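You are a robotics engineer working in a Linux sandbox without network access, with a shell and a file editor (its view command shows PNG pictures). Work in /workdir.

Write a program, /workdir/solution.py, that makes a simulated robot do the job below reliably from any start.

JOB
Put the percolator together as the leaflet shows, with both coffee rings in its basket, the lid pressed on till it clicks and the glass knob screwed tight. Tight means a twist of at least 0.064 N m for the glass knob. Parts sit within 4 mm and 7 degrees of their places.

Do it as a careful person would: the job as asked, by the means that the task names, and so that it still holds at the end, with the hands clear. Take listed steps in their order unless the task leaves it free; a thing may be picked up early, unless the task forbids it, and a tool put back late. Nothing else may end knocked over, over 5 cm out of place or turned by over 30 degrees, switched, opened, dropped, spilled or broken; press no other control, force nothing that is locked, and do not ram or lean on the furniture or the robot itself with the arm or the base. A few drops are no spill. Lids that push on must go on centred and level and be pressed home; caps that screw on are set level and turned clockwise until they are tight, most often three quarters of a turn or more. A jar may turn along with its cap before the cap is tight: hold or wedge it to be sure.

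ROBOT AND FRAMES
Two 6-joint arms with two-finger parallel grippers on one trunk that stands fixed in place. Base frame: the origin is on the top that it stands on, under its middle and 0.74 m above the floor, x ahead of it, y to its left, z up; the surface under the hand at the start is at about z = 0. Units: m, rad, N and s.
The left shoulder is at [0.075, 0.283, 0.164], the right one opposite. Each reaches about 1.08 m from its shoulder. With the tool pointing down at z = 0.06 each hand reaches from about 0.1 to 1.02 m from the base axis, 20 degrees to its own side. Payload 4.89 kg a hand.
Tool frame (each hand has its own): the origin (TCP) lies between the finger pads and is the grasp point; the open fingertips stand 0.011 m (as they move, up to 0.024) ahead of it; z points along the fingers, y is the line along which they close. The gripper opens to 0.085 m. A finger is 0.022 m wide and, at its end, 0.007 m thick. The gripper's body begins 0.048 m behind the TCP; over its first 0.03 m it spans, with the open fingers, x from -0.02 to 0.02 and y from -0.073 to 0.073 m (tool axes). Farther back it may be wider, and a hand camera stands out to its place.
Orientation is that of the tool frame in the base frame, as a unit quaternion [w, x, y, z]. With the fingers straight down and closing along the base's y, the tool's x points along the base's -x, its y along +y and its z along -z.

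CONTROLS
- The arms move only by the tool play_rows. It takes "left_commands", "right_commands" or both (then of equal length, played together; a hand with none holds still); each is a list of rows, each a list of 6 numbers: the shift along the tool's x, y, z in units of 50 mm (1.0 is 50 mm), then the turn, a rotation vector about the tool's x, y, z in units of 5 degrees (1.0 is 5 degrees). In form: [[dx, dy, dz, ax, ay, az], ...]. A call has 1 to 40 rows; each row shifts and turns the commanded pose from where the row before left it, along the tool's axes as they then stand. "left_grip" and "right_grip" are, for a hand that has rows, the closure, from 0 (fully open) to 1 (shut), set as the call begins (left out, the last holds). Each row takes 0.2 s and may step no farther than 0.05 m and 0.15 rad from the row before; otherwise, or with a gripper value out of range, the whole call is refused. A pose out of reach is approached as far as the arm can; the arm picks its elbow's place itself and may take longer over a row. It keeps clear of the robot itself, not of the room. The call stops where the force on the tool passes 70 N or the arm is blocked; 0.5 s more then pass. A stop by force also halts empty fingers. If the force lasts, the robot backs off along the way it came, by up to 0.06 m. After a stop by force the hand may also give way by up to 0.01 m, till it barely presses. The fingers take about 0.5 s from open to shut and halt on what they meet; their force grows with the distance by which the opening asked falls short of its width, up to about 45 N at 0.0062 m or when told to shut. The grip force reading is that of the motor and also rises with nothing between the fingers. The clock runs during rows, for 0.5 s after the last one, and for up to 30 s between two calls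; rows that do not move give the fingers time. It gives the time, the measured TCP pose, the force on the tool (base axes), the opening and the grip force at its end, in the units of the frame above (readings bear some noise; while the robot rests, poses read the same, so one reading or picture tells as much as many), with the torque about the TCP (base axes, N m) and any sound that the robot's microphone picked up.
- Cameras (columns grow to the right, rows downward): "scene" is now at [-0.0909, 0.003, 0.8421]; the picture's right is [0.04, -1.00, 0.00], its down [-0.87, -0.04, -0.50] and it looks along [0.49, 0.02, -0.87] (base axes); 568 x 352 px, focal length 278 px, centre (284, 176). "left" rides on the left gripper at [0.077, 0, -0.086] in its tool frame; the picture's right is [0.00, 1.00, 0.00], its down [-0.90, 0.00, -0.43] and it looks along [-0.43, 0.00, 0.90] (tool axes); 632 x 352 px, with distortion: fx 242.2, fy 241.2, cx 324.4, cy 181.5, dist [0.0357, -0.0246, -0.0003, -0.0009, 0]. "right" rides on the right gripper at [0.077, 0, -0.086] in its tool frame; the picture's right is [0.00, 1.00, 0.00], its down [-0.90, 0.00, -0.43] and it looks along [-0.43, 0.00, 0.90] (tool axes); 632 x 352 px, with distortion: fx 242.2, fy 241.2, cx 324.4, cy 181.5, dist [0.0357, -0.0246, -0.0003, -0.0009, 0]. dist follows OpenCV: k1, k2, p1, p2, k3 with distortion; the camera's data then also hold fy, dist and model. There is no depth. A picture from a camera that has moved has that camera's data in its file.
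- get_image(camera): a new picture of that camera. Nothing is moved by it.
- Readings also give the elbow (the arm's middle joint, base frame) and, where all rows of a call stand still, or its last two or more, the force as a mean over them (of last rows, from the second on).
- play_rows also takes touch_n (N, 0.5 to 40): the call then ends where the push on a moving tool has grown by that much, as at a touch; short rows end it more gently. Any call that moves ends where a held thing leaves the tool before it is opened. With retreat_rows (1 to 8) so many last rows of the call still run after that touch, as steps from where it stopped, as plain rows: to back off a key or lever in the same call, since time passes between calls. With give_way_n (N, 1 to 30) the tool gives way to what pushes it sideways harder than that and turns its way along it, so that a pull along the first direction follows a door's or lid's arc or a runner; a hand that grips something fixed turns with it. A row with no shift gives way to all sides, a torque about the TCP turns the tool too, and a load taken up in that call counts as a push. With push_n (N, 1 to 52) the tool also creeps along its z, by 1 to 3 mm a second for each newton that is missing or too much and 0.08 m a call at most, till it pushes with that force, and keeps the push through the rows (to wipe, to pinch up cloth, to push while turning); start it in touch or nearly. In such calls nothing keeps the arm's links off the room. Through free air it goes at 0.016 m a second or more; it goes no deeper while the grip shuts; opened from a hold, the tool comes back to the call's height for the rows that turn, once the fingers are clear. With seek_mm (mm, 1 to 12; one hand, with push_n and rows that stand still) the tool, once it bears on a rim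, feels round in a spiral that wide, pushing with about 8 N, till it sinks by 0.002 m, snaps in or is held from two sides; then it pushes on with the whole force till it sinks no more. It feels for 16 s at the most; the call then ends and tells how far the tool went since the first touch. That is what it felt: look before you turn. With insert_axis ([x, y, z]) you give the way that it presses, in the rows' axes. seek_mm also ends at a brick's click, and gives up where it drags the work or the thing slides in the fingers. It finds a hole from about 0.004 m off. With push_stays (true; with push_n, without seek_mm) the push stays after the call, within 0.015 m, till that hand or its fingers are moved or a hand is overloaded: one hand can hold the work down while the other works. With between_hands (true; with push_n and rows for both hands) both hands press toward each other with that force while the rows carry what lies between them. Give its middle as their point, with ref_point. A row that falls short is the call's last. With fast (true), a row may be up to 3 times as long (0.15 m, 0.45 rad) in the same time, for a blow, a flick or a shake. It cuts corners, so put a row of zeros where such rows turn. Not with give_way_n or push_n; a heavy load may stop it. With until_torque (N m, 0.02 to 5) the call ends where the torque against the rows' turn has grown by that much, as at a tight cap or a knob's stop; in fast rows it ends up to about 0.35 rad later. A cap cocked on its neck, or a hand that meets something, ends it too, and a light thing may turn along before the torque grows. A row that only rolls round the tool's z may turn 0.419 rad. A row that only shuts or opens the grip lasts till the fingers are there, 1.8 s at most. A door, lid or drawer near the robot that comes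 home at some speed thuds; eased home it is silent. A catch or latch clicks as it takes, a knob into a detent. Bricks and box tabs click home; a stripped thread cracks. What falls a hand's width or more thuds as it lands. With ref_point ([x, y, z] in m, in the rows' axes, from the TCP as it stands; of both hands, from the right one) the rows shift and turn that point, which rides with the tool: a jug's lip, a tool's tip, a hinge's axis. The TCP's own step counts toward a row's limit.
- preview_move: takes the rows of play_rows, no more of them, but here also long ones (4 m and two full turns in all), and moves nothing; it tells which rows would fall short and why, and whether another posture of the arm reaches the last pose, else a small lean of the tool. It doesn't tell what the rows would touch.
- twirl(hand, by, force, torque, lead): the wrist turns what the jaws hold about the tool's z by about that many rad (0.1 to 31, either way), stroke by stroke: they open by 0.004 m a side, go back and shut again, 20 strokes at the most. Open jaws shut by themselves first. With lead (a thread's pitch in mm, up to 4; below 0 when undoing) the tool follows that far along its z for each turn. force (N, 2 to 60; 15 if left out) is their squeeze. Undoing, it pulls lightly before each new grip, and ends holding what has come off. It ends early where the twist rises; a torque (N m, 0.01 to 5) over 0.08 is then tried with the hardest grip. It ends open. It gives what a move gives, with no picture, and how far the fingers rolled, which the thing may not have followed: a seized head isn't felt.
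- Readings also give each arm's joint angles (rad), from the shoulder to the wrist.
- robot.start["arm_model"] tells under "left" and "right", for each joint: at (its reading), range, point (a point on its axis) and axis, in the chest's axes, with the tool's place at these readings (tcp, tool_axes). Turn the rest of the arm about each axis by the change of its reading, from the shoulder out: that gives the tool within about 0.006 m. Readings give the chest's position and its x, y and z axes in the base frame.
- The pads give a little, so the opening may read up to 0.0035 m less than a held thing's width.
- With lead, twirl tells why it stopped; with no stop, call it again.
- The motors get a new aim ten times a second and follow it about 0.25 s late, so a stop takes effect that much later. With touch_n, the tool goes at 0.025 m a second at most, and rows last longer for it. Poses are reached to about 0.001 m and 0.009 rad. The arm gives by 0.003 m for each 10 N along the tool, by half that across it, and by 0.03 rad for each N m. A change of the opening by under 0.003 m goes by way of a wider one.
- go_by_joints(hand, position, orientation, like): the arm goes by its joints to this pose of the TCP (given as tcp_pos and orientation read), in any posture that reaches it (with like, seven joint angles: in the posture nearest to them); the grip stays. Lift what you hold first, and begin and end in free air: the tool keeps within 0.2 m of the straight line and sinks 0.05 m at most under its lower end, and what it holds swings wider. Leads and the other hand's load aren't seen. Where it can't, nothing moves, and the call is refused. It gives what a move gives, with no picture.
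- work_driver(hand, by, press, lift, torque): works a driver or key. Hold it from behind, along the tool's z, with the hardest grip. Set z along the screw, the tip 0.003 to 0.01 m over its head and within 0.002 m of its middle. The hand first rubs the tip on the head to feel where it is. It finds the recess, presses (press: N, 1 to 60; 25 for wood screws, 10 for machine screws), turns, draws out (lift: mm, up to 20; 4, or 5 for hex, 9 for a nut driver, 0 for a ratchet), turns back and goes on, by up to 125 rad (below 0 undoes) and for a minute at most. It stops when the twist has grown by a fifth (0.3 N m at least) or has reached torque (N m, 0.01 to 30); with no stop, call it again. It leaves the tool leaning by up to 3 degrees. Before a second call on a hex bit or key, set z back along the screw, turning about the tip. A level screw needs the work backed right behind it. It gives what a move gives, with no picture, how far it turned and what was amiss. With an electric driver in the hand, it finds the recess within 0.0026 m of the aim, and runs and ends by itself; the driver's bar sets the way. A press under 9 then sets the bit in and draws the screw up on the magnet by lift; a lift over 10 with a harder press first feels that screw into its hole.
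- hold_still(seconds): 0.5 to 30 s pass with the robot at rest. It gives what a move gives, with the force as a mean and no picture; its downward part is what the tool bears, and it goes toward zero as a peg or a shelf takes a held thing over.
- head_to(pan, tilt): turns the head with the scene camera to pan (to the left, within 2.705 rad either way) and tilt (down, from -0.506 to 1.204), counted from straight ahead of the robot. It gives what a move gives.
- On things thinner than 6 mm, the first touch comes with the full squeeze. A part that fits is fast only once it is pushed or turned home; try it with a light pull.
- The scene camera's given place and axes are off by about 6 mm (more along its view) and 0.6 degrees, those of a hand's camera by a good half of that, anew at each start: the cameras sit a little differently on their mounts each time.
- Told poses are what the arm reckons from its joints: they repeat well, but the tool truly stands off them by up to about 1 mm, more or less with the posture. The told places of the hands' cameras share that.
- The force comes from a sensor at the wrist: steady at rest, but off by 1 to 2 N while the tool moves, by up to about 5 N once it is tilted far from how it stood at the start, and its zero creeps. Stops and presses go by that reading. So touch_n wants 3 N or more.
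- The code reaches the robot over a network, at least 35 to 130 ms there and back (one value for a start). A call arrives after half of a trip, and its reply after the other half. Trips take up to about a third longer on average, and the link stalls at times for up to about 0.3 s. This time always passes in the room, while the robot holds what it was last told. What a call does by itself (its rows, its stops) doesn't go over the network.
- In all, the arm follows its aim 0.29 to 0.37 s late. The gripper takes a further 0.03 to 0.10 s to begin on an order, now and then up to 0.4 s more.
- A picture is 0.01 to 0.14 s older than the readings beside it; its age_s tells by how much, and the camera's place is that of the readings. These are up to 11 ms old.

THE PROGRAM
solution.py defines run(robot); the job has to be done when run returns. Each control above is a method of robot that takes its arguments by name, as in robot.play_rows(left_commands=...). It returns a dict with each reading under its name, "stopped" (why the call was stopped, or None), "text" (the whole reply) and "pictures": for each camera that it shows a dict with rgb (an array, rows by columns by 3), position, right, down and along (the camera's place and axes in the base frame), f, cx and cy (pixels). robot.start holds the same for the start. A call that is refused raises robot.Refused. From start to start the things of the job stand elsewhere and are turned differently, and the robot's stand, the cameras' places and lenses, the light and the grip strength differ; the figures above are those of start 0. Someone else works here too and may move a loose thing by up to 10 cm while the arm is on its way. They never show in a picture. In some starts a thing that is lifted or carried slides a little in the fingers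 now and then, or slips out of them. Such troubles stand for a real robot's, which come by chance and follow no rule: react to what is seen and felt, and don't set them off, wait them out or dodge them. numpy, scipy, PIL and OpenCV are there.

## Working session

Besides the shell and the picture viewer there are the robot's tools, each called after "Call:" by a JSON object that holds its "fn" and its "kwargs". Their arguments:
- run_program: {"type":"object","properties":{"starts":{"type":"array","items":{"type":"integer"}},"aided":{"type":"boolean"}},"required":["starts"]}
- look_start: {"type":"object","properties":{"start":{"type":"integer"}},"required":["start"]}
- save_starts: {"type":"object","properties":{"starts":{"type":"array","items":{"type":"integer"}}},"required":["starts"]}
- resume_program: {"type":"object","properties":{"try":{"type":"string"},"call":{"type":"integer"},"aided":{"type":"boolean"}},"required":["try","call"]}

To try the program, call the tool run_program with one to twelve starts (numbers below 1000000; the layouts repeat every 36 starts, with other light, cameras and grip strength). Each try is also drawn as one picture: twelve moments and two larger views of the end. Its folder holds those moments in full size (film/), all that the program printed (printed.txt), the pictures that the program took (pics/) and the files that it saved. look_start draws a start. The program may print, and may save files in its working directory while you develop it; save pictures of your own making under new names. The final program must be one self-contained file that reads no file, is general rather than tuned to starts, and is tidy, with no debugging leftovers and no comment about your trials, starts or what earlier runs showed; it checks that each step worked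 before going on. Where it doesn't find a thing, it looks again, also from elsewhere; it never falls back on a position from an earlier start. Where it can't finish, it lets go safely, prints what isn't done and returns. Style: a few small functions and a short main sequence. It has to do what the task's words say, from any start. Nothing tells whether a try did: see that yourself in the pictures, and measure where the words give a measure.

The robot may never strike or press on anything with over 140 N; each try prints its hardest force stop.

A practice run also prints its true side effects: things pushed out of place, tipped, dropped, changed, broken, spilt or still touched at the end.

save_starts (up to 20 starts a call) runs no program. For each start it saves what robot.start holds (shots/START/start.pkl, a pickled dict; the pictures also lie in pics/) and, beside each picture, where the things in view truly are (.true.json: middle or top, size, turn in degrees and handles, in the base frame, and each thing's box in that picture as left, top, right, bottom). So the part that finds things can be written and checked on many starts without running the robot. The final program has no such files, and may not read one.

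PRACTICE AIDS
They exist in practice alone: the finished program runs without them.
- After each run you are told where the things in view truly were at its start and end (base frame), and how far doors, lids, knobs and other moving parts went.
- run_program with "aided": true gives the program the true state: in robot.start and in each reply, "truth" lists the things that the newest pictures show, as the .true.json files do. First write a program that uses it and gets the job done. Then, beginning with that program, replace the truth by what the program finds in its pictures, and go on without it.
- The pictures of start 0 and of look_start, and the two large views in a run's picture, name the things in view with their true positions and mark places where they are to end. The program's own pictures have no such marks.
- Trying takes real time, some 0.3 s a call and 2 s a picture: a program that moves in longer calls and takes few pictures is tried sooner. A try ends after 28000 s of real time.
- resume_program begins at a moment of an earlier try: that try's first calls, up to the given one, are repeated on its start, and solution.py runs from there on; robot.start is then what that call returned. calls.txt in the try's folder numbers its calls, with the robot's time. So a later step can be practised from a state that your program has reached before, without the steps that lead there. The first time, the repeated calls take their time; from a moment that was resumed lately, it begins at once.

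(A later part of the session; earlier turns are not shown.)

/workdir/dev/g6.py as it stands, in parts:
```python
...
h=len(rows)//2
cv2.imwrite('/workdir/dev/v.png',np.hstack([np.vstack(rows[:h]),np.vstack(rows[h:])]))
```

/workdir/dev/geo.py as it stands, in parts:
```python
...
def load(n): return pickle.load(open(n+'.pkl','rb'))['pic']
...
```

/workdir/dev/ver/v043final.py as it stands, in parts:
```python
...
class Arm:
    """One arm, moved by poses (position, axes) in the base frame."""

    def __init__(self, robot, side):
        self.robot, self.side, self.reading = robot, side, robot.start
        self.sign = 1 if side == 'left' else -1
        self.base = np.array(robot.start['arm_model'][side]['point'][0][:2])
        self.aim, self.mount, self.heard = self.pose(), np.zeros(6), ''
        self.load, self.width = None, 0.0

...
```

```bash
cd /workdir && python - <<'E'
import glob,cv2,numpy as np
t=[]
for s in range(300,312):
    im=cv2.imread(sorted(glob.glob(f'runs/043_start{s}/film/11_*.png'))[0]); im=cv2.resize(im,(568,352))[30:300,90:490]
    cv2.putText(im,str(s),(4,18),0,.6,(0,255,255),2); t.append(im)
cv2.imwrite('dev/v.png',np.vstack([np.hstack(t[i:i+4]) for i in (0,4,8)]))
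import json
rows=[]
for s,pot in ((307,(.162,-.072)),(309,(.136,-.109)),(308,(.287,-.122))):
    tiles=[];last=-9
    for f in sorted(glob.glob(f'runs/043_start{s}/pics/*.json')):
        J=json.load(open(f)); J=J.get('camera',J) if isinstance(J.get('camera'),dict) else J
        p=np.array(J['position']); d=np.array([*pot,.15])-p
        if not(.315<p[2]<.335 and abs(np.hypot(*d[:2])-.077)<.008): continue
        u=int(J['f']*(d@J['right'])/(d@J['along'])+J['cx']); v=int(J['f']*(d@J['down'])/(d@J['along'])+J['cy'])
        im=cv2.copyMakeBorder(cv2.imread(f[:-5]+'.png'),100,100,100,100,cv2.BORDER_CONSTANT)[v+10:v+190,u+10:u+190]
        if im.shape[:2]==(180,180): im=im.copy(); cv2.putText(im,f'{s} {f.split("/")[-1][:3]}',(2,14),0,.45,(0,255,255),1); tiles.append(im)
    tiles=tiles[-9:]; tiles+=[np.zeros((180,180,3),np.uint8)]*(9-len(tiles)); rows.append(np.hstack(tiles))
cv2.imwrite('dev/v2.png',np.vstack(rows))
E
```

```text
(no output)
```

View /workdir/dev/v.png

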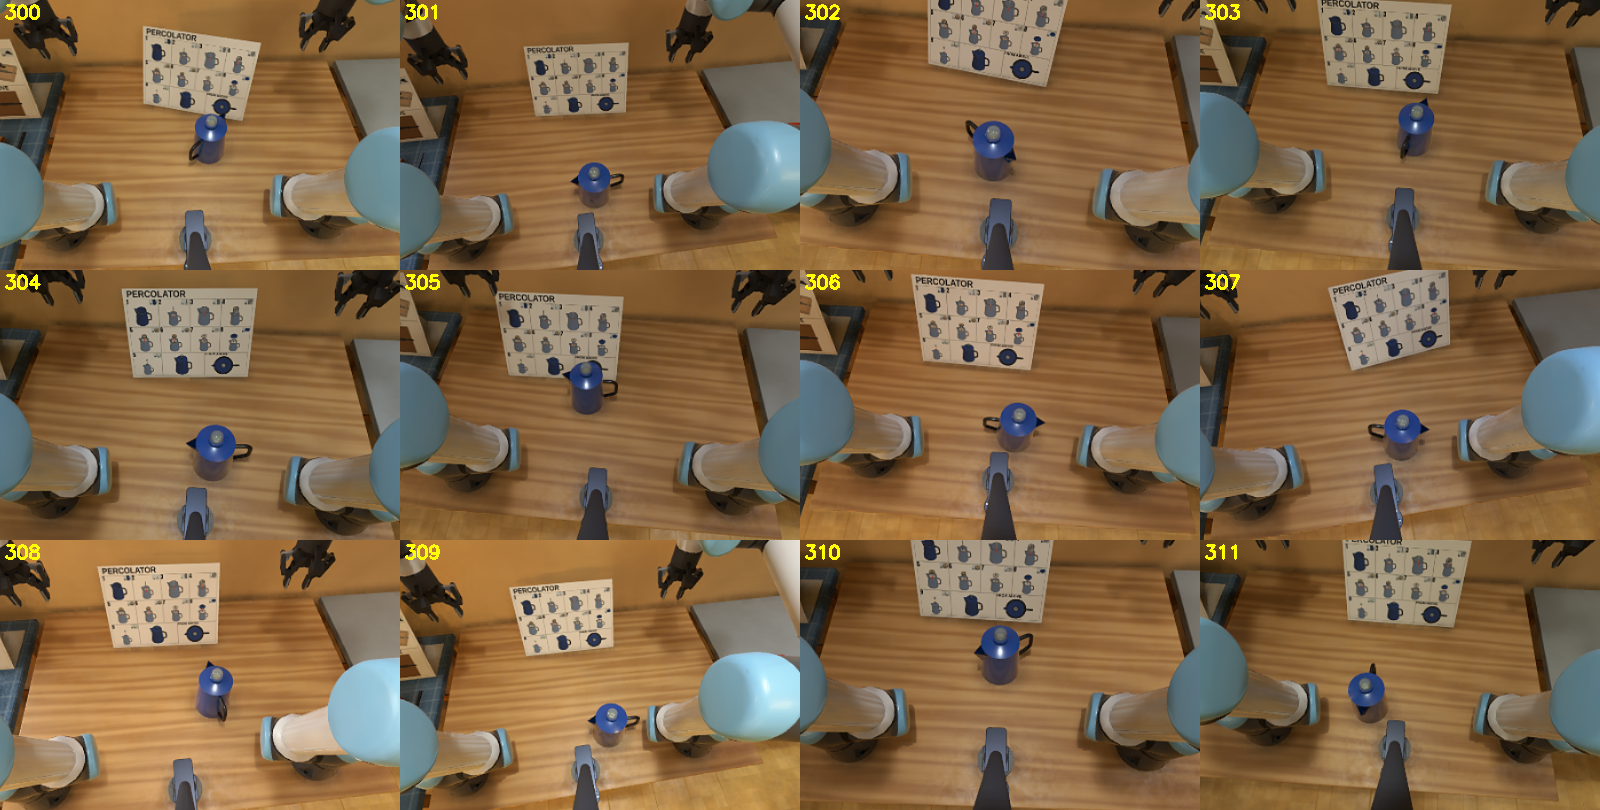

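View /workdir/dev/v2.png

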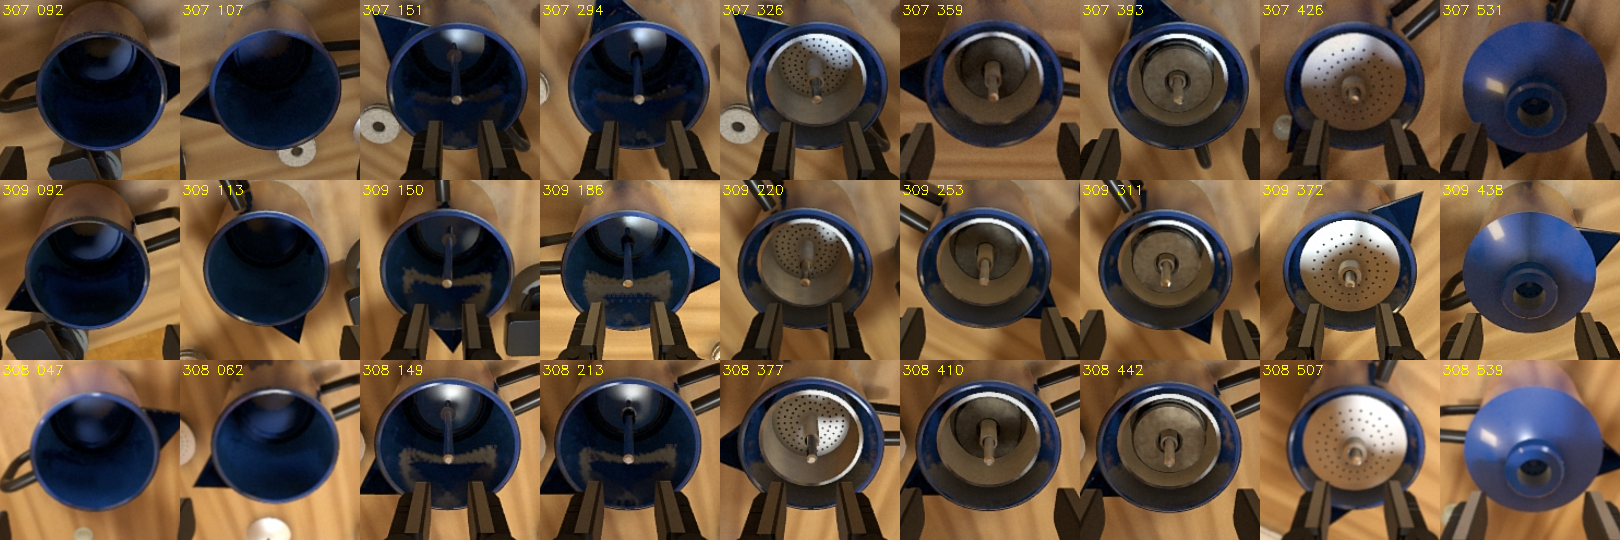

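Call:
{"fn": "run_program", "kwargs": {"starts": [312,313,314,315,316,317,318,319,320,321,322,323]}}

```text
start 312: the program ran to its end; ended at 702 s after 430 calls; force stops 0; side effects: none; picture: runs/044_start312/film.png
truly, at the start (base frame, m): percolator pot middle [0.348, 0.074, 0.08], turned 167.0 degrees; pump stem middle [0.18, 0.085, 0.084], turned 87.0 degrees; basket spring middle [0.359, 0.235, 0.01], turned -23.0 degrees; coffee basket middle [0.469, 0.399, 0.027], turned 172.0 degrees; coffee filter ring middle [0.29, 0.229, 0.011], turned 58.0 degrees; coffee filter ring middle [0.358, 0.46, 0.011], turned -114.0 degrees; spreader plate middle [0.12, -0.055, 0.011], turned 24.0 degrees; percolator lid middle [0.344, -0.199, 0.019], turned 98.0 degrees; glass knob middle [0.052, -0.243, 0.016], turned 67.0 degrees; percolator leaflet middle [0.579, 0.021, 0.133], turned -89.0 degrees
truly, at the end (base frame, m): percolator pot middle [0.348, 0.075, 0.08], turned 166.0 degrees; pump stem middle [0.363, 0.071, 0.088], turned -26.0 degrees; coffee basket middle [0.362, 0.071, 0.115], turned -134.0 degrees; coffee filter ring middle [0.362, 0.072, 0.103], turned -166.0 degrees; coffee filter ring middle [0.362, 0.071, 0.125], turned -48.0 degrees; spreader plate middle [0.362, 0.072, 0.147], turned 162.0 degrees; percolator lid middle [0.363, 0.071, 0.171], turned -4.0 degrees; glass knob middle [0.363, 0.071, 0.199], turned 33.0 degrees; percolator leaflet middle [0.579, 0.021, 0.133], turned -89.0 degrees
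The percolator is put together.

start 313: the program ran to its end; ended at 738 s after 434 calls; force stops 0; side effects: none; picture: runs/044_start313/film.png
truly, at the start (base frame, m): percolator pot middle [0.344, -0.083, 0.08], turned 80.0 degrees; pump stem middle [0.036, 0.151, 0.084], turned -163.0 degrees; coffee basket middle [0.267, 0.093, 0.027], turned 44.0 degrees; coffee filter ring middle [0.28, 0.206, 0.011], turned 108.0 degrees; coffee filter ring middle [0.287, 0.35, 0.011], turned 165.0 degrees; spreader plate middle [0.11, -0.084, 0.011], turned -127.0 degrees; percolator lid middle [0.475, -0.297, 0.019], turned 85.0 degrees; glass knob middle [0.22, -0.335, 0.016], turned 113.0 degrees; percolator leaflet middle [0.564, 0.089, 0.133], turned -91.0 degrees
truly, at the end (base frame, m): percolator pot middle [0.345, -0.081, 0.08], turned 76.0 degrees; pump stem middle [0.342, -0.095, 0.088], turned 4.0 degrees; coffee basket middle [0.342, -0.095, 0.115], turned -175.0 degrees; coffee filter ring middle [0.342, -0.096, 0.103], turned -130.0 degrees; coffee filter ring middle [0.342, -0.095, 0.125], turned -165.0 degrees; spreader plate middle [0.342, -0.095, 0.147], turned 1.0 degrees; percolator lid middle [0.342, -0.096, 0.171], turned 36.0 degrees; glass knob middle [0.342, -0.096, 0.199], turned 137.0 degrees; percolator leaflet middle [0.564, 0.089, 0.133], turned -91.0 degrees
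The percolator is put together.

start 314: the program ran to its end; ended at 702 s after 436 calls; force stops 0; side effects: none; picture: runs/044_start314/film.png
truly, at the start (base frame, m): percolator pot middle [0.31, -0.045, 0.08], turned -142.0 degrees; pump stem middle [0.303, 0.158, 0.084], turned 87.0 degrees; coffee basket middle [0.412, 0.125, 0.027], turned 92.0 degrees; coffee filter ring middle [0.192, 0.118, 0.011], turned 174.0 degrees; coffee filter ring middle [0.084, 0.214, 0.011], turned 173.0 degrees; spreader plate middle [0.105, -0.166, 0.011], turned 120.0 degrees; percolator lid middle [0.346, -0.283, 0.019], turned -116.0 degrees; glass knob middle [0.249, -0.398, 0.016], turned -42.0 degrees; percolator leaflet middle [0.602, -0.055, 0.133], turned -87.0 degrees
truly, at the end (base frame, m): percolator pot middle [0.311, -0.043, 0.08], turned -143.0 degrees; pump stem middle [0.323, -0.034, 0.088], turned -174.0 degrees; coffee basket middle [0.323, -0.034, 0.115], turned 175.0 degrees; coffee filter ring middle [0.323, -0.033, 0.103], turned -36.0 degrees; coffee filter ring middle [0.324, -0.034, 0.125], turned -36.0 degrees; spreader plate middle [0.323, -0.034, 0.147], turned -96.0 degrees; percolator lid middle [0.323, -0.034, 0.171], turned 160.0 degrees; glass knob middle [0.323, -0.034, 0.199], turned 36.0 degrees; percolator leaflet middle [0.602, -0.055, 0.133], turned -87.0 degrees
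The percolator is put together.

start 315: the program ran to its end; ended at 734 s after 440 calls; force stops 0; side effects: none; picture: runs/044_start315/film.png
truly, at the start (base frame, m): percolator pot middle [0.204, -0.036, 0.08], turned 109.0 degrees; pump stem middle [0.189, 0.203, 0.084], turned -175.0 degrees; basket spring middle [0.36, 0.061, 0.01], turned -160.0 degrees; coffee basket middle [0.36, 0.304, 0.027], turned 135.0 degrees; coffee filter ring middle [0.383, 0.141, 0.011], turned 89.0 degrees; coffee filter ring middle [0.3, 0.437, 0.011], turned 113.0 degrees; spreader plate middle [0.227, -0.403, 0.011], turned 166.0 degrees; percolator lid middle [0.409, -0.153, 0.019], turned -161.0 degrees; glass knob middle [0.346, -0.298, 0.016], turned -66.0 degrees; percolator leaflet middle [0.609, 0.052, 0.133], turned -90.0 degrees
truly, at the end (base frame, m): percolator pot middle [0.205, -0.035, 0.08], turned 107.0 degrees; pump stem middle [0.21, -0.049, 0.088], turned -48.0 degrees; coffee basket middle [0.21, -0.049, 0.115], turned -156.0 degrees; coffee filter ring middle [0.21, -0.049, 0.103], turned 151.0 degrees; coffee filter ring middle [0.21, -0.049, 0.125], turned 62.0 degrees; percolator lid middle [0.21, -0.049, 0.171], turned 150.0 degrees; glass knob middle [0.21, -0.049, 0.199], turned -50.0 degrees; percolator leaflet middle [0.609, 0.052, 0.133], turned -90.0 degrees
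The percolator is put together.

start 316: the program ran to its end; ended at 744 s after 438 calls; force stops 0; side effects: none; picture: runs/044_start316/film.png
truly, at the start (base frame, m): percolator pot middle [0.362, -0.036, 0.08], turned -29.0 degrees; pump stem middle [0.364, 0.154, 0.084], turned 160.0 degrees; basket spring middle [0.502, 0.344, 0.01], turned 65.0 degrees; coffee basket middle [0.42, 0.275, 0.027], turned 8.0 degrees; coffee filter ring middle [0.19, 0.098, 0.011], turned -121.0 degrees; coffee filter ring middle [0.267, 0.282, 0.011], turned -166.0 degrees; spreader plate middle [0.356, -0.199, 0.011], turned 90.0 degrees; percolator lid middle [0.443, -0.371, 0.019], turned -168.0 degrees; glass knob middle [0.163, -0.091, 0.016], turned -25.0 degrees; percolator leaflet middle [0.655, -0.085, 0.133], turned -90.0 degrees
truly, at the end (base frame, m): percolator pot middle [0.363, -0.035, 0.08], turned -29.0 degrees; pump stem middle [0.35, -0.027, 0.088], turned -92.0 degrees; coffee basket middle [0.349, -0.027, 0.115], turned 94.0 degrees; coffee filter ring middle [0.35, -0.027, 0.103], turned 43.0 degrees; coffee filter ring middle [0.35, -0.027, 0.125], turned -108.0 degrees; spreader plate middle [0.35, -0.028, 0.147], turned -17.0 degrees; percolator lid middle [0.35, -0.027, 0.171], turned 138.0 degrees; glass knob middle [0.35, -0.027, 0.199], turned -64.0 degrees; percolator leaflet middle [0.655, -0.085, 0.133], turned -90.0 degrees
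The percolator is put together.

start 317: the program ran to its end; ended at 626 s after 390 calls; force stops 0; side effects: none; picture: runs/044_start317/film.png
truly, at the start (base frame, m): percolator pot middle [0.238, 0.093, 0.08], turned 166.0 degrees; pump stem middle [0.433, 0.076, 0.084], turned -100.0 degrees; basket spring middle [0.395, 0.355, 0.01], turned -179.0 degrees; coffee basket middle [0.426, 0.212, 0.027], turned 78.0 degrees; coffee filter ring middle [0.241, 0.298, 0.011], turned -39.0 degrees; coffee filter ring middle [0.398, 0.473, 0.011], turned 25.0 degrees; spreader plate middle [0.263, -0.264, 0.011], turned -50.0 degrees; percolator lid middle [0.378, -0.091, 0.019], turned 94.0 degrees; glass knob middle [0.371, -0.295, 0.016], turned 14.0 degrees; percolator leaflet middle [0.631, 0.019, 0.133], turned -85.0 degrees
truly, at the end (base frame, m): percolator pot middle [0.24, 0.096, 0.08], turned 165.0 degrees; pump stem middle [0.254, 0.091, 0.088], turned -87.0 degrees; coffee basket middle [0.254, 0.091, 0.115], turned 133.0 degrees; coffee filter ring middle [0.254, 0.092, 0.103], turned 21.0 degrees; coffee filter ring middle [0.254, 0.092, 0.125], turned 69.0 degrees; percolator lid middle [0.254, 0.092, 0.171], turned 17.0 degrees; glass knob middle [0.254, 0.092, 0.199], turned 39.0 degrees
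The percolator is put together.

start 318: the program ran to its end; ended at 671 s after 416 calls; force stops 0; side effects: none; picture: runs/044_start318/film.png
truly, at the start (base frame, m): percolator pot middle [0.181, -0.026, 0.08], turned 163.0 degrees; pump stem middle [0.357, 0.259, 0.084], turned 106.0 degrees; basket spring middle [0.444, 0.25, 0.01], turned -161.0 degrees; coffee basket middle [0.2, 0.378, 0.027], turned 47.0 degrees; coffee filter ring middle [0.323, 0.122, 0.011], turned 150.0 degrees; coffee filter ring middle [0.318, 0.389, 0.011], turned 65.0 degrees; spreader plate middle [0.432, -0.281, 0.011], turned -39.0 degrees; percolator lid middle [0.418, -0.07, 0.019], turned 169.0 degrees; glass knob middle [0.229, -0.235, 0.016], turned 24.0 degrees; percolator leaflet middle [0.642, -0.041, 0.133], turned -95.0 degrees
truly, at the end (base frame, m): percolator pot middle [0.182, -0.023, 0.08], turned 159.0 degrees; coffee basket middle [0.196, -0.029, 0.115], turned 62.0 degrees; coffee filter ring middle [0.196, -0.028, 0.125], turned 104.0 degrees; percolator lid middle [0.196, -0.028, 0.171], turned 136.0 degrees; glass knob middle [0.196, -0.028, 0.199], turned 27.0 degrees
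The percolator is put together.

start 319: the program ran to its end; ended at 782 s after 470 calls; force stops 0; side effects: none; picture: runs/044_start319/film.png
truly, at the start (base frame, m): percolator pot middle [0.228, -0.072, 0.08], turned -120.0 degrees; pump stem middle [0.346, 0.158, 0.084], turned -66.0 degrees; basket spring middle [0.418, 0.276, 0.01], turned -17.0 degrees; coffee basket middle [0.418, 0.022, 0.027], turned -33.0 degrees; coffee filter ring middle [0.072, 0.193, 0.011], turned -49.0 degrees; coffee filter ring middle [0.232, 0.378, 0.011], turned -60.0 degrees; spreader plate middle [0.313, -0.401, 0.011], turned 162.0 degrees; percolator lid middle [0.439, -0.227, 0.019], turned -14.0 degrees; glass knob middle [0.276, -0.286, 0.016], turned 101.0 degrees; percolator leaflet middle [0.634, 0.011, 0.133], turned -88.0 degrees
truly, at the end (base frame, m): percolator pot middle [0.228, -0.07, 0.08], turned -121.0 degrees; pump stem middle [0.235, -0.057, 0.088], turned 29.0 degrees; coffee basket middle [0.235, -0.057, 0.115], turned 20.0 degrees; coffee filter ring middle [0.236, -0.057, 0.125], turned 36.0 degrees; coffee filter ring middle [0.236, -0.057, 0.103], turned -38.0 degrees; percolator lid middle [0.235, -0.057, 0.171], turned -62.0 degrees; glass knob middle [0.235, -0.057, 0.199], turned 116.0 degrees
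The percolator is put together.

start 320: the program ran to its end; ended at 649 s after 407 calls; force stops 0; side effects: none; picture: runs/044_start320/film.png
truly, at the start (base frame, m): percolator pot middle [0.205, -0.073, 0.08], turned 51.0 degrees; pump stem middle [0.39, -0.023, 0.084], turned -27.0 degrees; basket spring middle [0.345, 0.206, 0.01], turned -4.0 degrees; coffee basket middle [0.488, 0.312, 0.027], turned -23.0 degrees; coffee filter ring middle [0.253, 0.212, 0.011], turned -78.0 degrees; coffee filter ring middle [0.225, 0.418, 0.011], turned -65.0 degrees; spreader plate middle [0.458, -0.355, 0.011], turned 137.0 degrees; percolator lid middle [0.074, -0.285, 0.019], turned 1.0 degrees; glass knob middle [0.472, -0.158, 0.016], turned -38.0 degrees; percolator leaflet middle [0.625, 0.008, 0.133], turned -90.0 degrees
truly, at the end (base frame, m): percolator pot middle [0.206, -0.071, 0.08], turned 51.0 degrees; pump stem middle [0.197, -0.082, 0.088], turned -43.0 degrees; coffee basket middle [0.198, -0.082, 0.115], turned 15.0 degrees; coffee filter ring middle [0.197, -0.082, 0.103], turned 6.0 degrees; coffee filter ring middle [0.197, -0.082, 0.125], turned -59.0 degrees; spreader plate middle [0.197, -0.082, 0.147], turned 88.0 degrees; percolator lid middle [0.197, -0.082, 0.171], turned -105.0 degrees; glass knob middle [0.197, -0.082, 0.199], turned -35.0 degrees
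The percolator is put together.

start 321: the program ran to its end; ended at 659 s after 386 calls; force stops 0; side effects: none; picture: runs/044_start321/film.png
truly, at the start (base frame, m): percolator pot middle [0.392, -0.032, 0.08], turned 158.0 degrees; pump stem middle [0.466, 0.352, 0.084], turned -87.0 degrees; coffee basket middle [0.334, 0.222, 0.027], turned -169.0 degrees; coffee filter ring middle [0.172, 0.139, 0.011], turned -142.0 degrees; coffee filter ring middle [0.19, 0.294, 0.011], turned -117.0 degrees; spreader plate middle [0.216, -0.153, 0.011], turned -16.0 degrees; percolator lid middle [0.41, -0.424, 0.019], turned 177.0 degrees; glass knob middle [0.314, -0.345, 0.016], turned -130.0 degrees; percolator leaflet middle [0.629, 0.052, 0.133], turned -89.0 degrees
truly, at the end (base frame, m): percolator pot middle [0.394, -0.031, 0.08], turned 155.0 degrees; pump stem middle [0.407, -0.037, 0.088], turned -10.0 degrees; coffee basket middle [0.407, -0.037, 0.115], turned -44.0 degrees; coffee filter ring middle [0.407, -0.037, 0.103], turned 8.0 degrees; coffee filter ring middle [0.407, -0.037, 0.125], turned -24.0 degrees; spreader plate middle [0.406, -0.037, 0.147], turned 139.0 degrees; percolator lid middle [0.407, -0.037, 0.171], turned 97.0 degrees; glass knob middle [0.407, -0.037, 0.199], turned -114.0 degrees; percolator leaflet middle [0.629, 0.052, 0.133], turned -89.0 degrees
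The percolator is put together.

start 322: the program ran to its end; ended at 764 s after 479 calls; force stops 0; side effects: none; picture: runs/044_start322/film.png
truly, at the start (base frame, m): percolator pot middle [0.242, -0.056, 0.08], turned 22.0 degrees; pump stem middle [0.291, 0.162, 0.084], turned 21.0 degrees; basket spring middle [0.523, 0.126, 0.01], turned -12.0 degrees; coffee basket middle [0.369, 0.313, 0.027], turned -58.0 degrees; coffee filter ring middle [0.111, 0.219, 0.011], turned -40.0 degrees; coffee filter ring middle [0.414, 0.076, 0.011], turned 39.0 degrees; percolator lid middle [0.392, -0.41, 0.019], turned 153.0 degrees; glass knob middle [0.156, -0.231, 0.016], turned -41.0 degrees; percolator leaflet middle [0.581, -0.172, 0.133], turned -91.0 degrees
truly, at the end (base frame, m): percolator pot middle [0.242, -0.054, 0.08], turned 22.0 degrees; percolator lid middle [0.228, -0.059, 0.171], turned 57.0 degrees; glass knob middle [0.228, -0.059, 0.199], turned -47.0 degrees; percolator leaflet middle [0.581, -0.172, 0.133], turned -91.0 degrees
The lid slipped out of the right hand.
The percolator is put together.

start 323: the program ran to its end; ended at 599 s after 358 calls; force stops 0; side effects: none; picture: runs/044_start323/film.png
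truly, at the start (base frame, m): percolator pot middle [0.207, -0.018, 0.08], turned -172.0 degrees; pump stem middle [0.303, 0.206, 0.084], turned -105.0 degrees; coffee basket middle [0.367, 0.457, 0.027], turned 159.0 degrees; coffee filter ring middle [0.552, 0.267, 0.011], turned -106.0 degrees; coffee filter ring middle [0.154, 0.131, 0.011], turned 87.0 degrees; spreader plate middle [0.205, -0.194, 0.011], turned 15.0 degrees; percolator lid middle [0.385, -0.326, 0.019], turned -64.0 degrees; glass knob middle [0.392, -0.155, 0.016], turned -33.0 degrees; percolator leaflet middle [0.627, -0.027, 0.133], turned -97.0 degrees
truly, at the end (base frame, m): percolator pot middle [0.208, -0.017, 0.08], turned -172.0 degrees; pump stem middle [0.223, -0.015, 0.088], turned -12.0 degrees; coffee basket middle [0.223, -0.014, 0.115], turned -146.0 degrees; coffee filter ring middle [0.222, -0.014, 0.103], turned -22.0 degrees; coffee filter ring middle [0.222, -0.015, 0.125], turned -116.0 degrees; spreader plate middle [0.223, -0.015, 0.147], turned -88.0 degrees; percolator lid middle [0.223, -0.014, 0.171], turned -110.0 degrees; glass knob middle [0.223, -0.014, 0.199], turned -23.0 degrees
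The percolator is put together.
```

```bash
cd /workdir; cmp solution.py dev/ver/v043final.py && echo same
```

```text
same
```

Call:
{"fn": "run_program", "kwargs": {"starts": [324,325,326,327,328,329,330,331,332,333,334,335]}}

```text
start 324: the program ran to its end; ended at 626 s after 363 calls; force stops 0; side effects: none; picture: runs/045_start324/film.png
truly, at the start (base frame, m): percolator pot middle [0.324, 0.0, 0.08], turned 176.0 degrees; pump stem middle [0.236, 0.218, 0.084], turned -51.0 degrees; basket spring middle [0.3, 0.338, 0.01], turned -118.0 degrees; coffee basket middle [0.526, 0.391, 0.027], turned 126.0 degrees; coffee filter ring middle [0.379, 0.289, 0.011], turned -6.0 degrees; coffee filter ring middle [0.363, 0.408, 0.011], turned 131.0 degrees; spreader plate middle [0.233, -0.173, 0.011], turned 100.0 degrees; percolator lid middle [0.353, -0.285, 0.019], turned -84.0 degrees; glass knob middle [0.486, -0.155, 0.016], turned -150.0 degrees; percolator leaflet middle [0.65, 0.0, 0.133], turned -84.0 degrees
truly, at the end (base frame, m): percolator pot middle [0.324, 0.001, 0.08], turned 176.0 degrees; pump stem middle [0.338, 0.001, 0.088], turned 80.0 degrees; coffee basket middle [0.339, 0.001, 0.115], turned 174.0 degrees; coffee filter ring middle [0.34, 0.001, 0.103], turned 86.0 degrees; coffee filter ring middle [0.339, 0.001, 0.125], turned -162.0 degrees; spreader plate middle [0.339, 0.001, 0.147], turned -16.0 degrees; percolator lid middle [0.339, 0.0, 0.171], turned -171.0 degrees; glass knob middle [0.339, 0.0, 0.199], turned -151.0 degrees
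The percolator is put together.

start 325: the program ran to its end; ended at 712 s after 428 calls; force stops 0; side effects: none; picture: runs/045_start325/film.png
truly, at the start (base frame, m): percolator pot middle [0.309, 0.098, 0.08], turned 16.0 degrees; pump stem middle [0.355, 0.255, 0.084], turned 175.0 degrees; basket spring middle [0.255, 0.422, 0.01], turned 63.0 degrees; coffee basket middle [0.476, 0.256, 0.027], turned 22.0 degrees; coffee filter ring middle [0.432, 0.443, 0.011], turned 1.0 degrees; spreader plate middle [0.181, -0.293, 0.011], turned 66.0 degrees; percolator lid middle [0.367, -0.281, 0.019], turned 122.0 degrees; glass knob middle [0.252, -0.159, 0.016], turned -173.0 degrees; percolator leaflet middle [0.602, -0.041, 0.133], turned -84.0 degrees
truly, at the end (base frame, m): percolator pot middle [0.31, 0.099, 0.08], turned 15.0 degrees; pump stem middle [0.296, 0.095, 0.088], turned -112.0 degrees; coffee basket middle [0.296, 0.095, 0.115], turned 72.0 degrees; coffee filter ring middle [0.295, 0.096, 0.125], turned 168.0 degrees; coffee filter ring middle [0.295, 0.095, 0.103], turned 42.0 degrees; percolator lid middle [0.295, 0.095, 0.171], turned 43.0 degrees; glass knob middle [0.295, 0.095, 0.199], turned -172.0 degrees; percolator leaflet middle [0.602, -0.041, 0.133], turned -84.0 degrees
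The percolator is put together.

start 326: the program ran to its end; ended at 627 s after 391 calls; force stops 0; side effects: none; picture: runs/045_start326/film.png
truly, at the start (base frame, m): percolator pot middle [0.317, 0.057, 0.08], turned 15.0 degrees; pump stem middle [0.327, 0.212, 0.084], turned -165.0 degrees; basket spring middle [0.413, 0.363, 0.01], turned 135.0 degrees; coffee basket middle [0.374, 0.496, 0.027], turned 157.0 degrees; coffee filter ring middle [0.342, 0.334, 0.011], turned 50.0 degrees; coffee filter ring middle [0.25, 0.313, 0.011], turned 175.0 degrees; spreader plate middle [0.121, 0.175, 0.011], turned 163.0 degrees; percolator lid middle [0.153, -0.203, 0.019], turned -126.0 degrees; glass knob middle [0.173, 0.005, 0.016], turned -61.0 degrees; percolator leaflet middle [0.599, 0.19, 0.133], turned -91.0 degrees
truly, at the end (base frame, m): percolator pot middle [0.319, 0.057, 0.08], turned 14.0 degrees; spreader plate middle [0.304, 0.054, 0.147], turned -34.0 degrees; percolator lid middle [0.304, 0.054, 0.171], turned 42.0 degrees; glass knob middle [0.304, 0.054, 0.199], turned -116.0 degrees; percolator leaflet middle [0.599, 0.19, 0.133], turned -91.0 degrees
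The percolator is put together.

start 327: the program ran to its end; ended at 685 s after 411 calls; force stops 0; side effects: none; picture: runs/045_start327/film.png
truly, at the start (base frame, m): percolator pot middle [0.226, -0.046, 0.08], turned 179.0 degrees; pump stem middle [0.122, 0.159, 0.084], turned 125.0 degrees; basket spring middle [0.395, 0.185, 0.01], turned -38.0 degrees; coffee basket middle [0.341, 0.29, 0.027], turned -91.0 degrees; coffee filter ring middle [0.457, -0.014, 0.011], turned 179.0 degrees; coffee filter ring middle [0.2, 0.361, 0.011], turned -138.0 degrees; spreader plate middle [0.295, -0.231, 0.011], turned -55.0 degrees; percolator lid middle [0.443, -0.237, 0.019], turned 158.0 degrees; glass knob middle [0.194, -0.226, 0.016], turned 117.0 degrees; percolator leaflet middle [0.648, 0.04, 0.133], turned -86.0 degrees
truly, at the end (base frame, m): percolator pot middle [0.227, -0.044, 0.08], turned 176.0 degrees; pump stem middle [0.243, -0.045, 0.088], turned -91.0 degrees; coffee basket middle [0.242, -0.044, 0.115], turned -19.0 degrees; coffee filter ring middle [0.242, -0.045, 0.103], turned 155.0 degrees; coffee filter ring middle [0.243, -0.044, 0.125], turned -94.0 degrees; spreader plate middle [0.243, -0.045, 0.147], turned -154.0 degrees; percolator lid middle [0.242, -0.045, 0.171], turned 112.0 degrees; glass knob middle [0.242, -0.045, 0.199], turned 128.0 degrees
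The percolator is put together.

start 328: the program ran to its end; ended at 818 s after 492 calls; force stops 0; side effects: none; picture: runs/045_start328/film.png
truly, at the start (base frame, m): percolator pot middle [0.294, -0.053, 0.08], turned -158.0 degrees; pump stem middle [0.307, 0.197, 0.084], turned -51.0 degrees; basket spring middle [0.388, 0.07, 0.01], turned -89.0 degrees; coffee basket middle [0.431, 0.157, 0.027], turned 90.0 degrees; coffee filter ring middle [0.303, 0.327, 0.011], turned -117.0 degrees; coffee filter ring middle [0.112, 0.171, 0.011], turned -6.0 degrees; spreader plate middle [0.249, -0.265, 0.011], turned 33.0 degrees; percolator lid middle [0.413, -0.301, 0.019], turned 49.0 degrees; glass knob middle [0.083, -0.188, 0.016], turned -175.0 degrees; percolator leaflet middle [0.67, -0.088, 0.133], turned -91.0 degrees
truly, at the end (base frame, m): percolator pot middle [0.295, -0.05, 0.08], turned -164.0 degrees; pump stem middle [0.309, -0.046, 0.088], turned 43.0 degrees; coffee basket middle [0.31, -0.046, 0.115], turned 159.0 degrees; coffee filter ring middle [0.31, -0.046, 0.103], turned -51.0 degrees; coffee filter ring middle [0.31, -0.045, 0.125], turned 139.0 degrees; spreader plate middle [0.31, -0.046, 0.147], turned -35.0 degrees; percolator lid middle [0.309, -0.046, 0.171], turned -19.0 degrees; glass knob middle [0.309, -0.046, 0.199], turned 135.0 degrees; percolator leaflet middle [0.67, -0.088, 0.133], turned -91.0 degrees
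The percolator is put together.

start 329: the program ran to its end; ended at 738 s after 453 calls; force stops 0; side effects: none; picture: runs/045_start329/film.png
truly, at the start (base frame, m): percolator pot middle [0.176, -0.119, 0.08], turned -159.0 degrees; pump stem middle [0.434, 0.001, 0.084], turned -149.0 degrees; basket spring middle [0.429, 0.313, 0.01], turned -138.0 degrees; coffee basket middle [0.295, 0.152, 0.027], turned -118.0 degrees; coffee filter ring middle [0.38, -0.162, 0.011], turned -77.0 degrees; coffee filter ring middle [0.093, 0.262, 0.011], turned 124.0 degrees; spreader plate middle [0.227, -0.293, 0.011], turned 2.0 degrees; percolator lid middle [0.367, -0.456, 0.019], turned -129.0 degrees; glass knob middle [0.417, -0.288, 0.016], turned 117.0 degrees; percolator leaflet middle [0.619, -0.035, 0.133], turned -94.0 degrees
truly, at the end (base frame, m): percolator pot middle [0.177, -0.118, 0.08], turned -161.0 degrees; pump stem middle [0.191, -0.113, 0.088], turned -100.0 degrees; coffee basket middle [0.191, -0.113, 0.115], turned -25.0 degrees; coffee filter ring middle [0.191, -0.113, 0.103], turned -108.0 degrees; coffee filter ring middle [0.19, -0.114, 0.125], turned -118.0 degrees; spreader plate middle [0.191, -0.114, 0.147], turned 6.0 degrees; percolator lid middle [0.192, -0.113, 0.171], turned -158.0 degrees; glass knob middle [0.192, -0.113, 0.199], turned 134.0 degrees; percolator leaflet middle [0.619, -0.035, 0.133], turned -94.0 degrees
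The percolator is put together.

start 330: the program ran to its end; ended at 732 s after 423 calls; force stops 0; side effects: none; picture: runs/045_start330/film.png
truly, at the start (base frame, m): percolator pot middle [0.253, -0.017, 0.08], turned -165.0 degrees; pump stem middle [0.191, 0.235, 0.084], turned 117.0 degrees; basket spring middle [0.407, 0.032, 0.01], turned 63.0 degrees; coffee basket middle [0.348, 0.288, 0.027], turned 100.0 degrees; coffee filter ring middle [0.489, 0.112, 0.011], turned -157.0 degrees; coffee filter ring middle [0.227, 0.474, 0.011], turned -22.0 degrees; spreader plate middle [0.314, -0.265, 0.011], turned -172.0 degrees; percolator lid middle [0.45, -0.059, 0.019], turned 22.0 degrees; glass knob middle [0.463, -0.251, 0.016], turned 45.0 degrees; percolator leaflet middle [0.648, 0.012, 0.133], turned -89.0 degrees
truly, at the end (base frame, m): percolator pot middle [0.253, -0.015, 0.08], turned -165.0 degrees; pump stem middle [0.268, -0.012, 0.088], turned -114.0 degrees; coffee basket middle [0.268, -0.011, 0.115], turned -99.0 degrees; coffee filter ring middle [0.267, -0.011, 0.103], turned -111.0 degrees; coffee filter ring middle [0.267, -0.013, 0.125], turned -27.0 degrees; percolator lid middle [0.268, -0.012, 0.171], turned -10.0 degrees; glass knob middle [0.268, -0.012, 0.199], turned 61.0 degrees
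The basket slipped out of the left hand.
The percolator is put together.

start 331: the program ran to its end; ended at 676 s after 406 calls; force stops 0; side effects: none; picture: runs/045_start331/film.png
truly, at the start (base frame, m): percolator pot middle [0.326, 0.044, 0.08], turned 3.0 degrees; pump stem middle [0.071, 0.185, 0.084], turned -58.0 degrees; coffee basket middle [0.33, 0.382, 0.027], turned -122.0 degrees; coffee filter ring middle [0.402, -0.142, 0.011], turned -27.0 degrees; coffee filter ring middle [0.291, 0.236, 0.011], turned 175.0 degrees; spreader plate middle [0.185, -0.265, 0.011], turned 160.0 degrees; percolator lid middle [0.353, -0.311, 0.019], turned 108.0 degrees; glass knob middle [0.259, -0.446, 0.016], turned -67.0 degrees; percolator leaflet middle [0.605, 0.049, 0.133], turned -90.0 degrees
truly, at the end (base frame, m): percolator pot middle [0.327, 0.043, 0.08], turned 1.0 degrees; pump stem middle [0.312, 0.042, 0.088], turned 111.0 degrees; coffee basket middle [0.312, 0.042, 0.115], turned -52.0 degrees; coffee filter ring middle [0.312, 0.041, 0.125], turned -105.0 degrees; coffee filter ring middle [0.312, 0.042, 0.103], turned -92.0 degrees; percolator lid middle [0.312, 0.042, 0.171], turned 24.0 degrees; glass knob middle [0.312, 0.042, 0.199], turned 9.0 degrees; percolator leaflet middle [0.605, 0.049, 0.133], turned -90.0 degrees
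The percolator is put together.

start 332: the program ran to its end; ended at 661 s after 384 calls; force stops 0; side effects: none; picture: runs/045_start332/film.png
truly, at the start (base frame, m): percolator pot middle [0.294, -0.042, 0.08], turned 132.0 degrees; pump stem middle [0.296, 0.151, 0.084], turned 92.0 degrees; basket spring middle [0.356, 0.223, 0.01], turned 155.0 degrees; coffee basket middle [0.219, 0.389, 0.027], turned -135.0 degrees; coffee filter ring middle [0.43, 0.16, 0.011], turned -34.0 degrees; coffee filter ring middle [0.129, 0.156, 0.011], turned 159.0 degrees; spreader plate middle [0.262, -0.239, 0.011], turned -118.0 degrees; percolator lid middle [0.417, -0.39, 0.019], turned -41.0 degrees; glass knob middle [0.372, -0.216, 0.016], turned -120.0 degrees; percolator leaflet middle [0.652, -0.046, 0.133], turned -88.0 degrees
truly, at the end (base frame, m): percolator pot middle [0.295, -0.04, 0.08], turned 131.0 degrees; pump stem middle [0.305, -0.051, 0.088], turned -161.0 degrees; coffee basket middle [0.306, -0.051, 0.115], turned -100.0 degrees; coffee filter ring middle [0.305, -0.051, 0.125], turned 39.0 degrees; coffee filter ring middle [0.305, -0.052, 0.103], turned -45.0 degrees; spreader plate middle [0.305, -0.052, 0.147], turned 136.0 degrees; percolator lid middle [0.305, -0.051, 0.171], turned -93.0 degrees; glass knob middle [0.305, -0.051, 0.199], turned -98.0 degrees
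The percolator is put together.

start 333: the program ran to its end; ended at 809 s after 497 calls; force stops 0; side effects: none; picture: runs/045_start333/film.png
truly, at the start (base frame, m): percolator pot middle [0.214, 0.092, 0.08], turned 28.0 degrees; pump stem middle [0.013, 0.147, 0.084], turned 17.0 degrees; basket spring middle [0.268, 0.436, 0.01], turned -151.0 degrees; coffee basket middle [0.405, 0.351, 0.027], turned -47.0 degrees; coffee filter ring middle [0.246, 0.341, 0.011], turned -109.0 degrees; coffee filter ring middle [0.245, 0.525, 0.011], turned -32.0 degrees; spreader plate middle [0.154, -0.112, 0.011], turned 99.0 degrees; percolator lid middle [0.261, -0.3, 0.019], turned -48.0 degrees; glass knob middle [0.355, -0.079, 0.016], turned -178.0 degrees; iron bar middle [0.25, 0.815, 0.012], turned -2.0 degrees; percolator leaflet middle [0.605, 0.127, 0.133], turned -92.0 degrees; holder leaflet middle [0.549, 0.97, 0.133], turned -90.0 degrees; napkin holder middle [0.235, 0.995, 0.026], turned -90.0 degrees
truly, at the end (base frame, m): percolator pot middle [0.215, 0.093, 0.08], turned 27.0 degrees; pump stem middle [0.202, 0.086, 0.088], turned -87.0 degrees; coffee basket middle [0.203, 0.087, 0.115], turned -1.0 degrees; coffee filter ring middle [0.203, 0.087, 0.103], turned -85.0 degrees; coffee filter ring middle [0.202, 0.086, 0.125], turned -86.0 degrees; spreader plate middle [0.202, 0.087, 0.147], turned -25.0 degrees; percolator lid middle [0.202, 0.087, 0.171], turned -111.0 degrees; glass knob middle [0.202, 0.087, 0.199], turned -177.0 degrees; percolator leaflet middle [0.605, 0.127, 0.133], turned -92.0 degrees
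The percolator is put together.

start 334: the program ran to its end; ended at 609 s after 387 calls; force stops 0; side effects: none; picture: runs/045_start334/film.png
truly, at the start (base frame, m): percolator pot middle [0.301, -0.044, 0.08], turned 6.0 degrees; pump stem middle [0.354, 0.102, 0.084], turned 56.0 degrees; coffee basket middle [0.476, 0.237, 0.027], turned 30.0 degrees; coffee filter ring middle [0.277, 0.24, 0.011], turned -50.0 degrees; coffee filter ring middle [0.115, 0.048, 0.011], turned -117.0 degrees; spreader plate middle [0.232, -0.273, 0.011], turned 40.0 degrees; percolator lid middle [0.394, -0.357, 0.019], turned -153.0 degrees; glass knob middle [0.337, -0.18, 0.016], turned 109.0 degrees; percolator leaflet middle [0.619, -0.06, 0.133], turned -94.0 degrees
truly, at the end (base frame, m): percolator pot middle [0.3, -0.043, 0.08], turned 4.0 degrees; pump stem middle [0.286, -0.044, 0.088], turned 137.0 degrees; coffee basket middle [0.285, -0.044, 0.115], turned 96.0 degrees; coffee filter ring middle [0.286, -0.044, 0.103], turned 48.0 degrees; coffee filter ring middle [0.285, -0.044, 0.125], turned 124.0 degrees; spreader plate middle [0.285, -0.044, 0.147], turned -62.0 degrees; percolator lid middle [0.285, -0.044, 0.171], turned 153.0 degrees; glass knob middle [0.285, -0.044, 0.199], turned 59.0 degrees; percolator leaflet middle [0.619, -0.06, 0.133], turned -94.0 degrees
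The percolator is put together.

start 335: the program ran to its end; ended at 637 s after 382 calls; force stops 0; side effects: none; picture: runs/045_start335/film.png
truly, at the start (base frame, m): percolator pot middle [0.376, -0.069, 0.08], turned -165.0 degrees; pump stem middle [0.183, 0.114, 0.084], turned 7.0 degrees; basket spring middle [0.482, 0.109, 0.01], turned 13.0 degrees; coffee basket middle [0.386, 0.153, 0.027], turned -32.0 degrees; coffee filter ring middle [0.071, 0.166, 0.011], turned 121.0 degrees; coffee filter ring middle [0.328, 0.348, 0.011], turned 114.0 degrees; spreader plate middle [0.127, -0.056, 0.011], turned 132.0 degrees; percolator lid middle [0.122, -0.226, 0.019], turned -111.0 degrees; glass knob middle [0.388, -0.265, 0.016], turned -70.0 degrees; percolator leaflet middle [0.637, -0.106, 0.133], turned -92.0 degrees
truly, at the end (base frame, m): percolator pot middle [0.375, -0.066, 0.08], turned -167.0 degrees; pump stem middle [0.389, -0.062, 0.088], turned 162.0 degrees; coffee basket middle [0.389, -0.063, 0.115], turned 75.0 degrees; coffee filter ring middle [0.39, -0.063, 0.125], turned -67.0 degrees; coffee filter ring middle [0.39, -0.063, 0.103], turned -170.0 degrees; spreader plate middle [0.389, -0.063, 0.147], turned -101.0 degrees; percolator lid middle [0.39, -0.063, 0.171], turned 65.0 degrees; glass knob middle [0.39, -0.063, 0.199], turned -69.0 degrees; percolator leaflet middle [0.637, -0.106, 0.133], turned -92.0 degrees
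The percolator is put together.
```

```bash
cd /workdir; cmp solution.py dev/ver/v043final.py && cmp solution.py runs/045_start335/solution.py && echo same; grep -l slipped runs/04[345]_*/printed.txt | wc -l; cat runs/04[345]_*/printed.txt | sort | uniq -c; grep -n -E "open\(|import|#" solution.py | cut -c1-150; python - <<'E'
import glob,cv2,numpy as np
t=[]
for s in range(312,336):
    im=cv2.imread(sorted(glob.glob(f'runs/04[45]_start{s}/film/11_*.png'))[0]); im=cv2.resize(cv2.resize(im,(568,352))[30:300,90:490],(266,180),interpolation=cv2.INTER_AREA)
    cv2.putText(im,str(s),(4,16),0,.5,(0,255,255),2); t.append(im)
cv2.imwrite('dev/v.png',np.vstack([np.hstack(t[i:i+6]) for i in (0,6,12,18)]))
E
```

```text
same
7
      3 The basket slipped out of the left hand.
      1 The first ring slipped out of the left hand.
      2 The lid slipped out of the right hand.
     36 The percolator is put together.
      2 The second ring slipped out of the left hand.
      1 The spreader slipped out of the right hand.
      1 The spring slipped out of the left hand.
2:import re
3:from dataclasses import dataclass, replace
4:from itertools import product
6:import cv2
7:import numpy as np
8:from scipy.optimize import least_squares
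9:from scipy.spatial.transform import Rotation
28:    grasp: float = 0.0     # height of the TCP when it holds the part
29:    width: float = 0.0     # what the fingers close on
30:    gap: float = 0.0       # opening of the fingers on the way to it
31:    mouth: float = 0.0     # where its foot first meets the work
32:    release: float = 0.0   # where its foot is when the fingers let go
33:    seat: float = 0.0      # where its foot ends up
61:# The parts that tip over easily: their convex pieces as circles (radius, height over the middle), and the tilts they can rest at.
73:CRUISE = 0.285           # what hangs lowest passes over the leaflet at this height
74:HOVER = 0.22             # and over the pot at this one
75:UPRIGHT_REACH = 0.255    # nearer to its base an arm reaches the table only with the hand leaning
76:SLIDE = 0.013            # allowance for a part that slides along the fingers
77:LOOK_PAST = 0.06         # the TCP stands this far past a thing's axis to put the camera over it
114:# ---------------------------------------------------------------- moving
317:# ---------------------------------------------------------------- seeing
562:# ---------------------------------------------------------------- the job
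566:TIGHT = 0.1      # N m on the knob, with a margin for the sensor
567:THREAD = 9.4     # rad from where the knob takes to where it seats
577:        self.lost = set()       # parts that had to be looked for again and may have fallen over
578:        self.helper = None      # an arm that does not reach the pot and hands parts on by way of the table
```

View /workdir/dev/v.png

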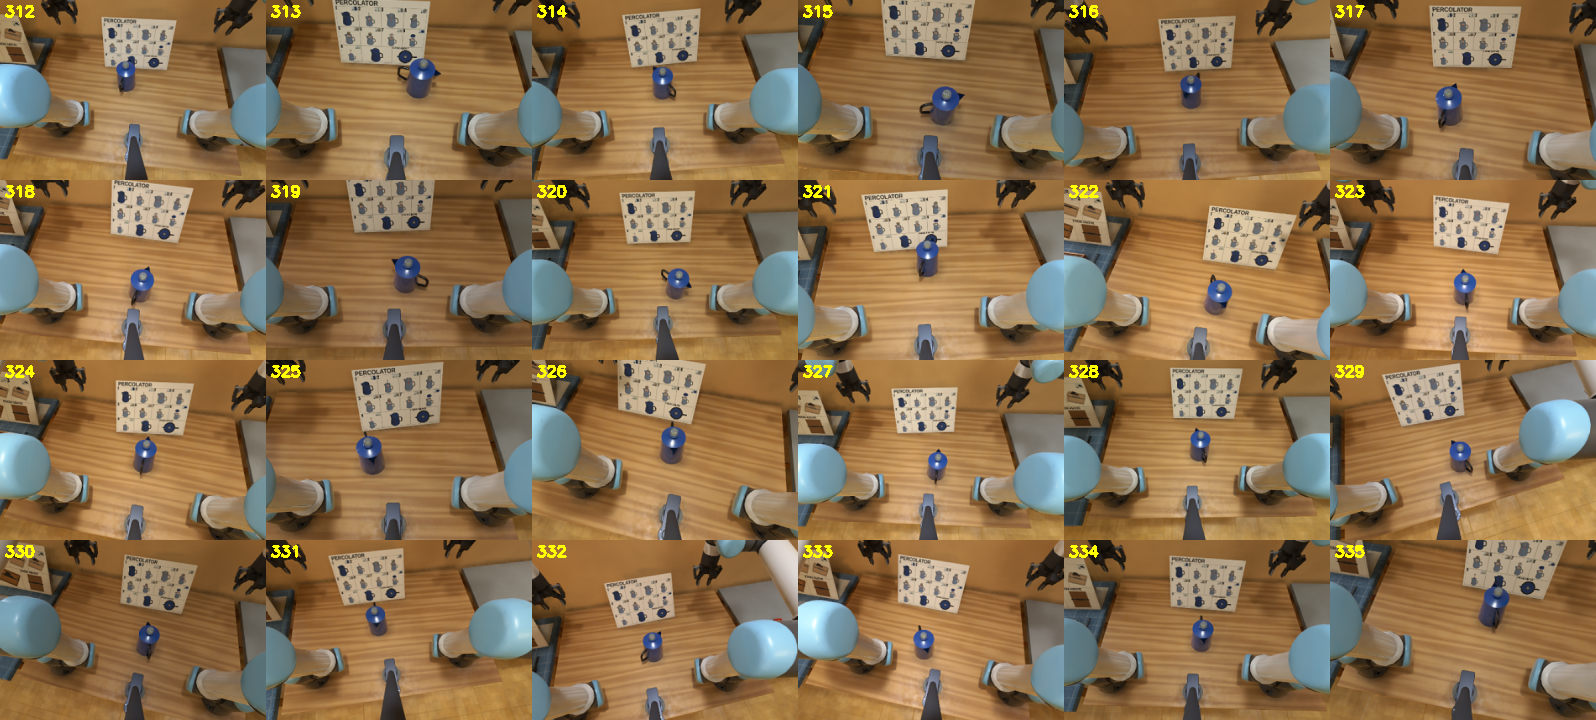

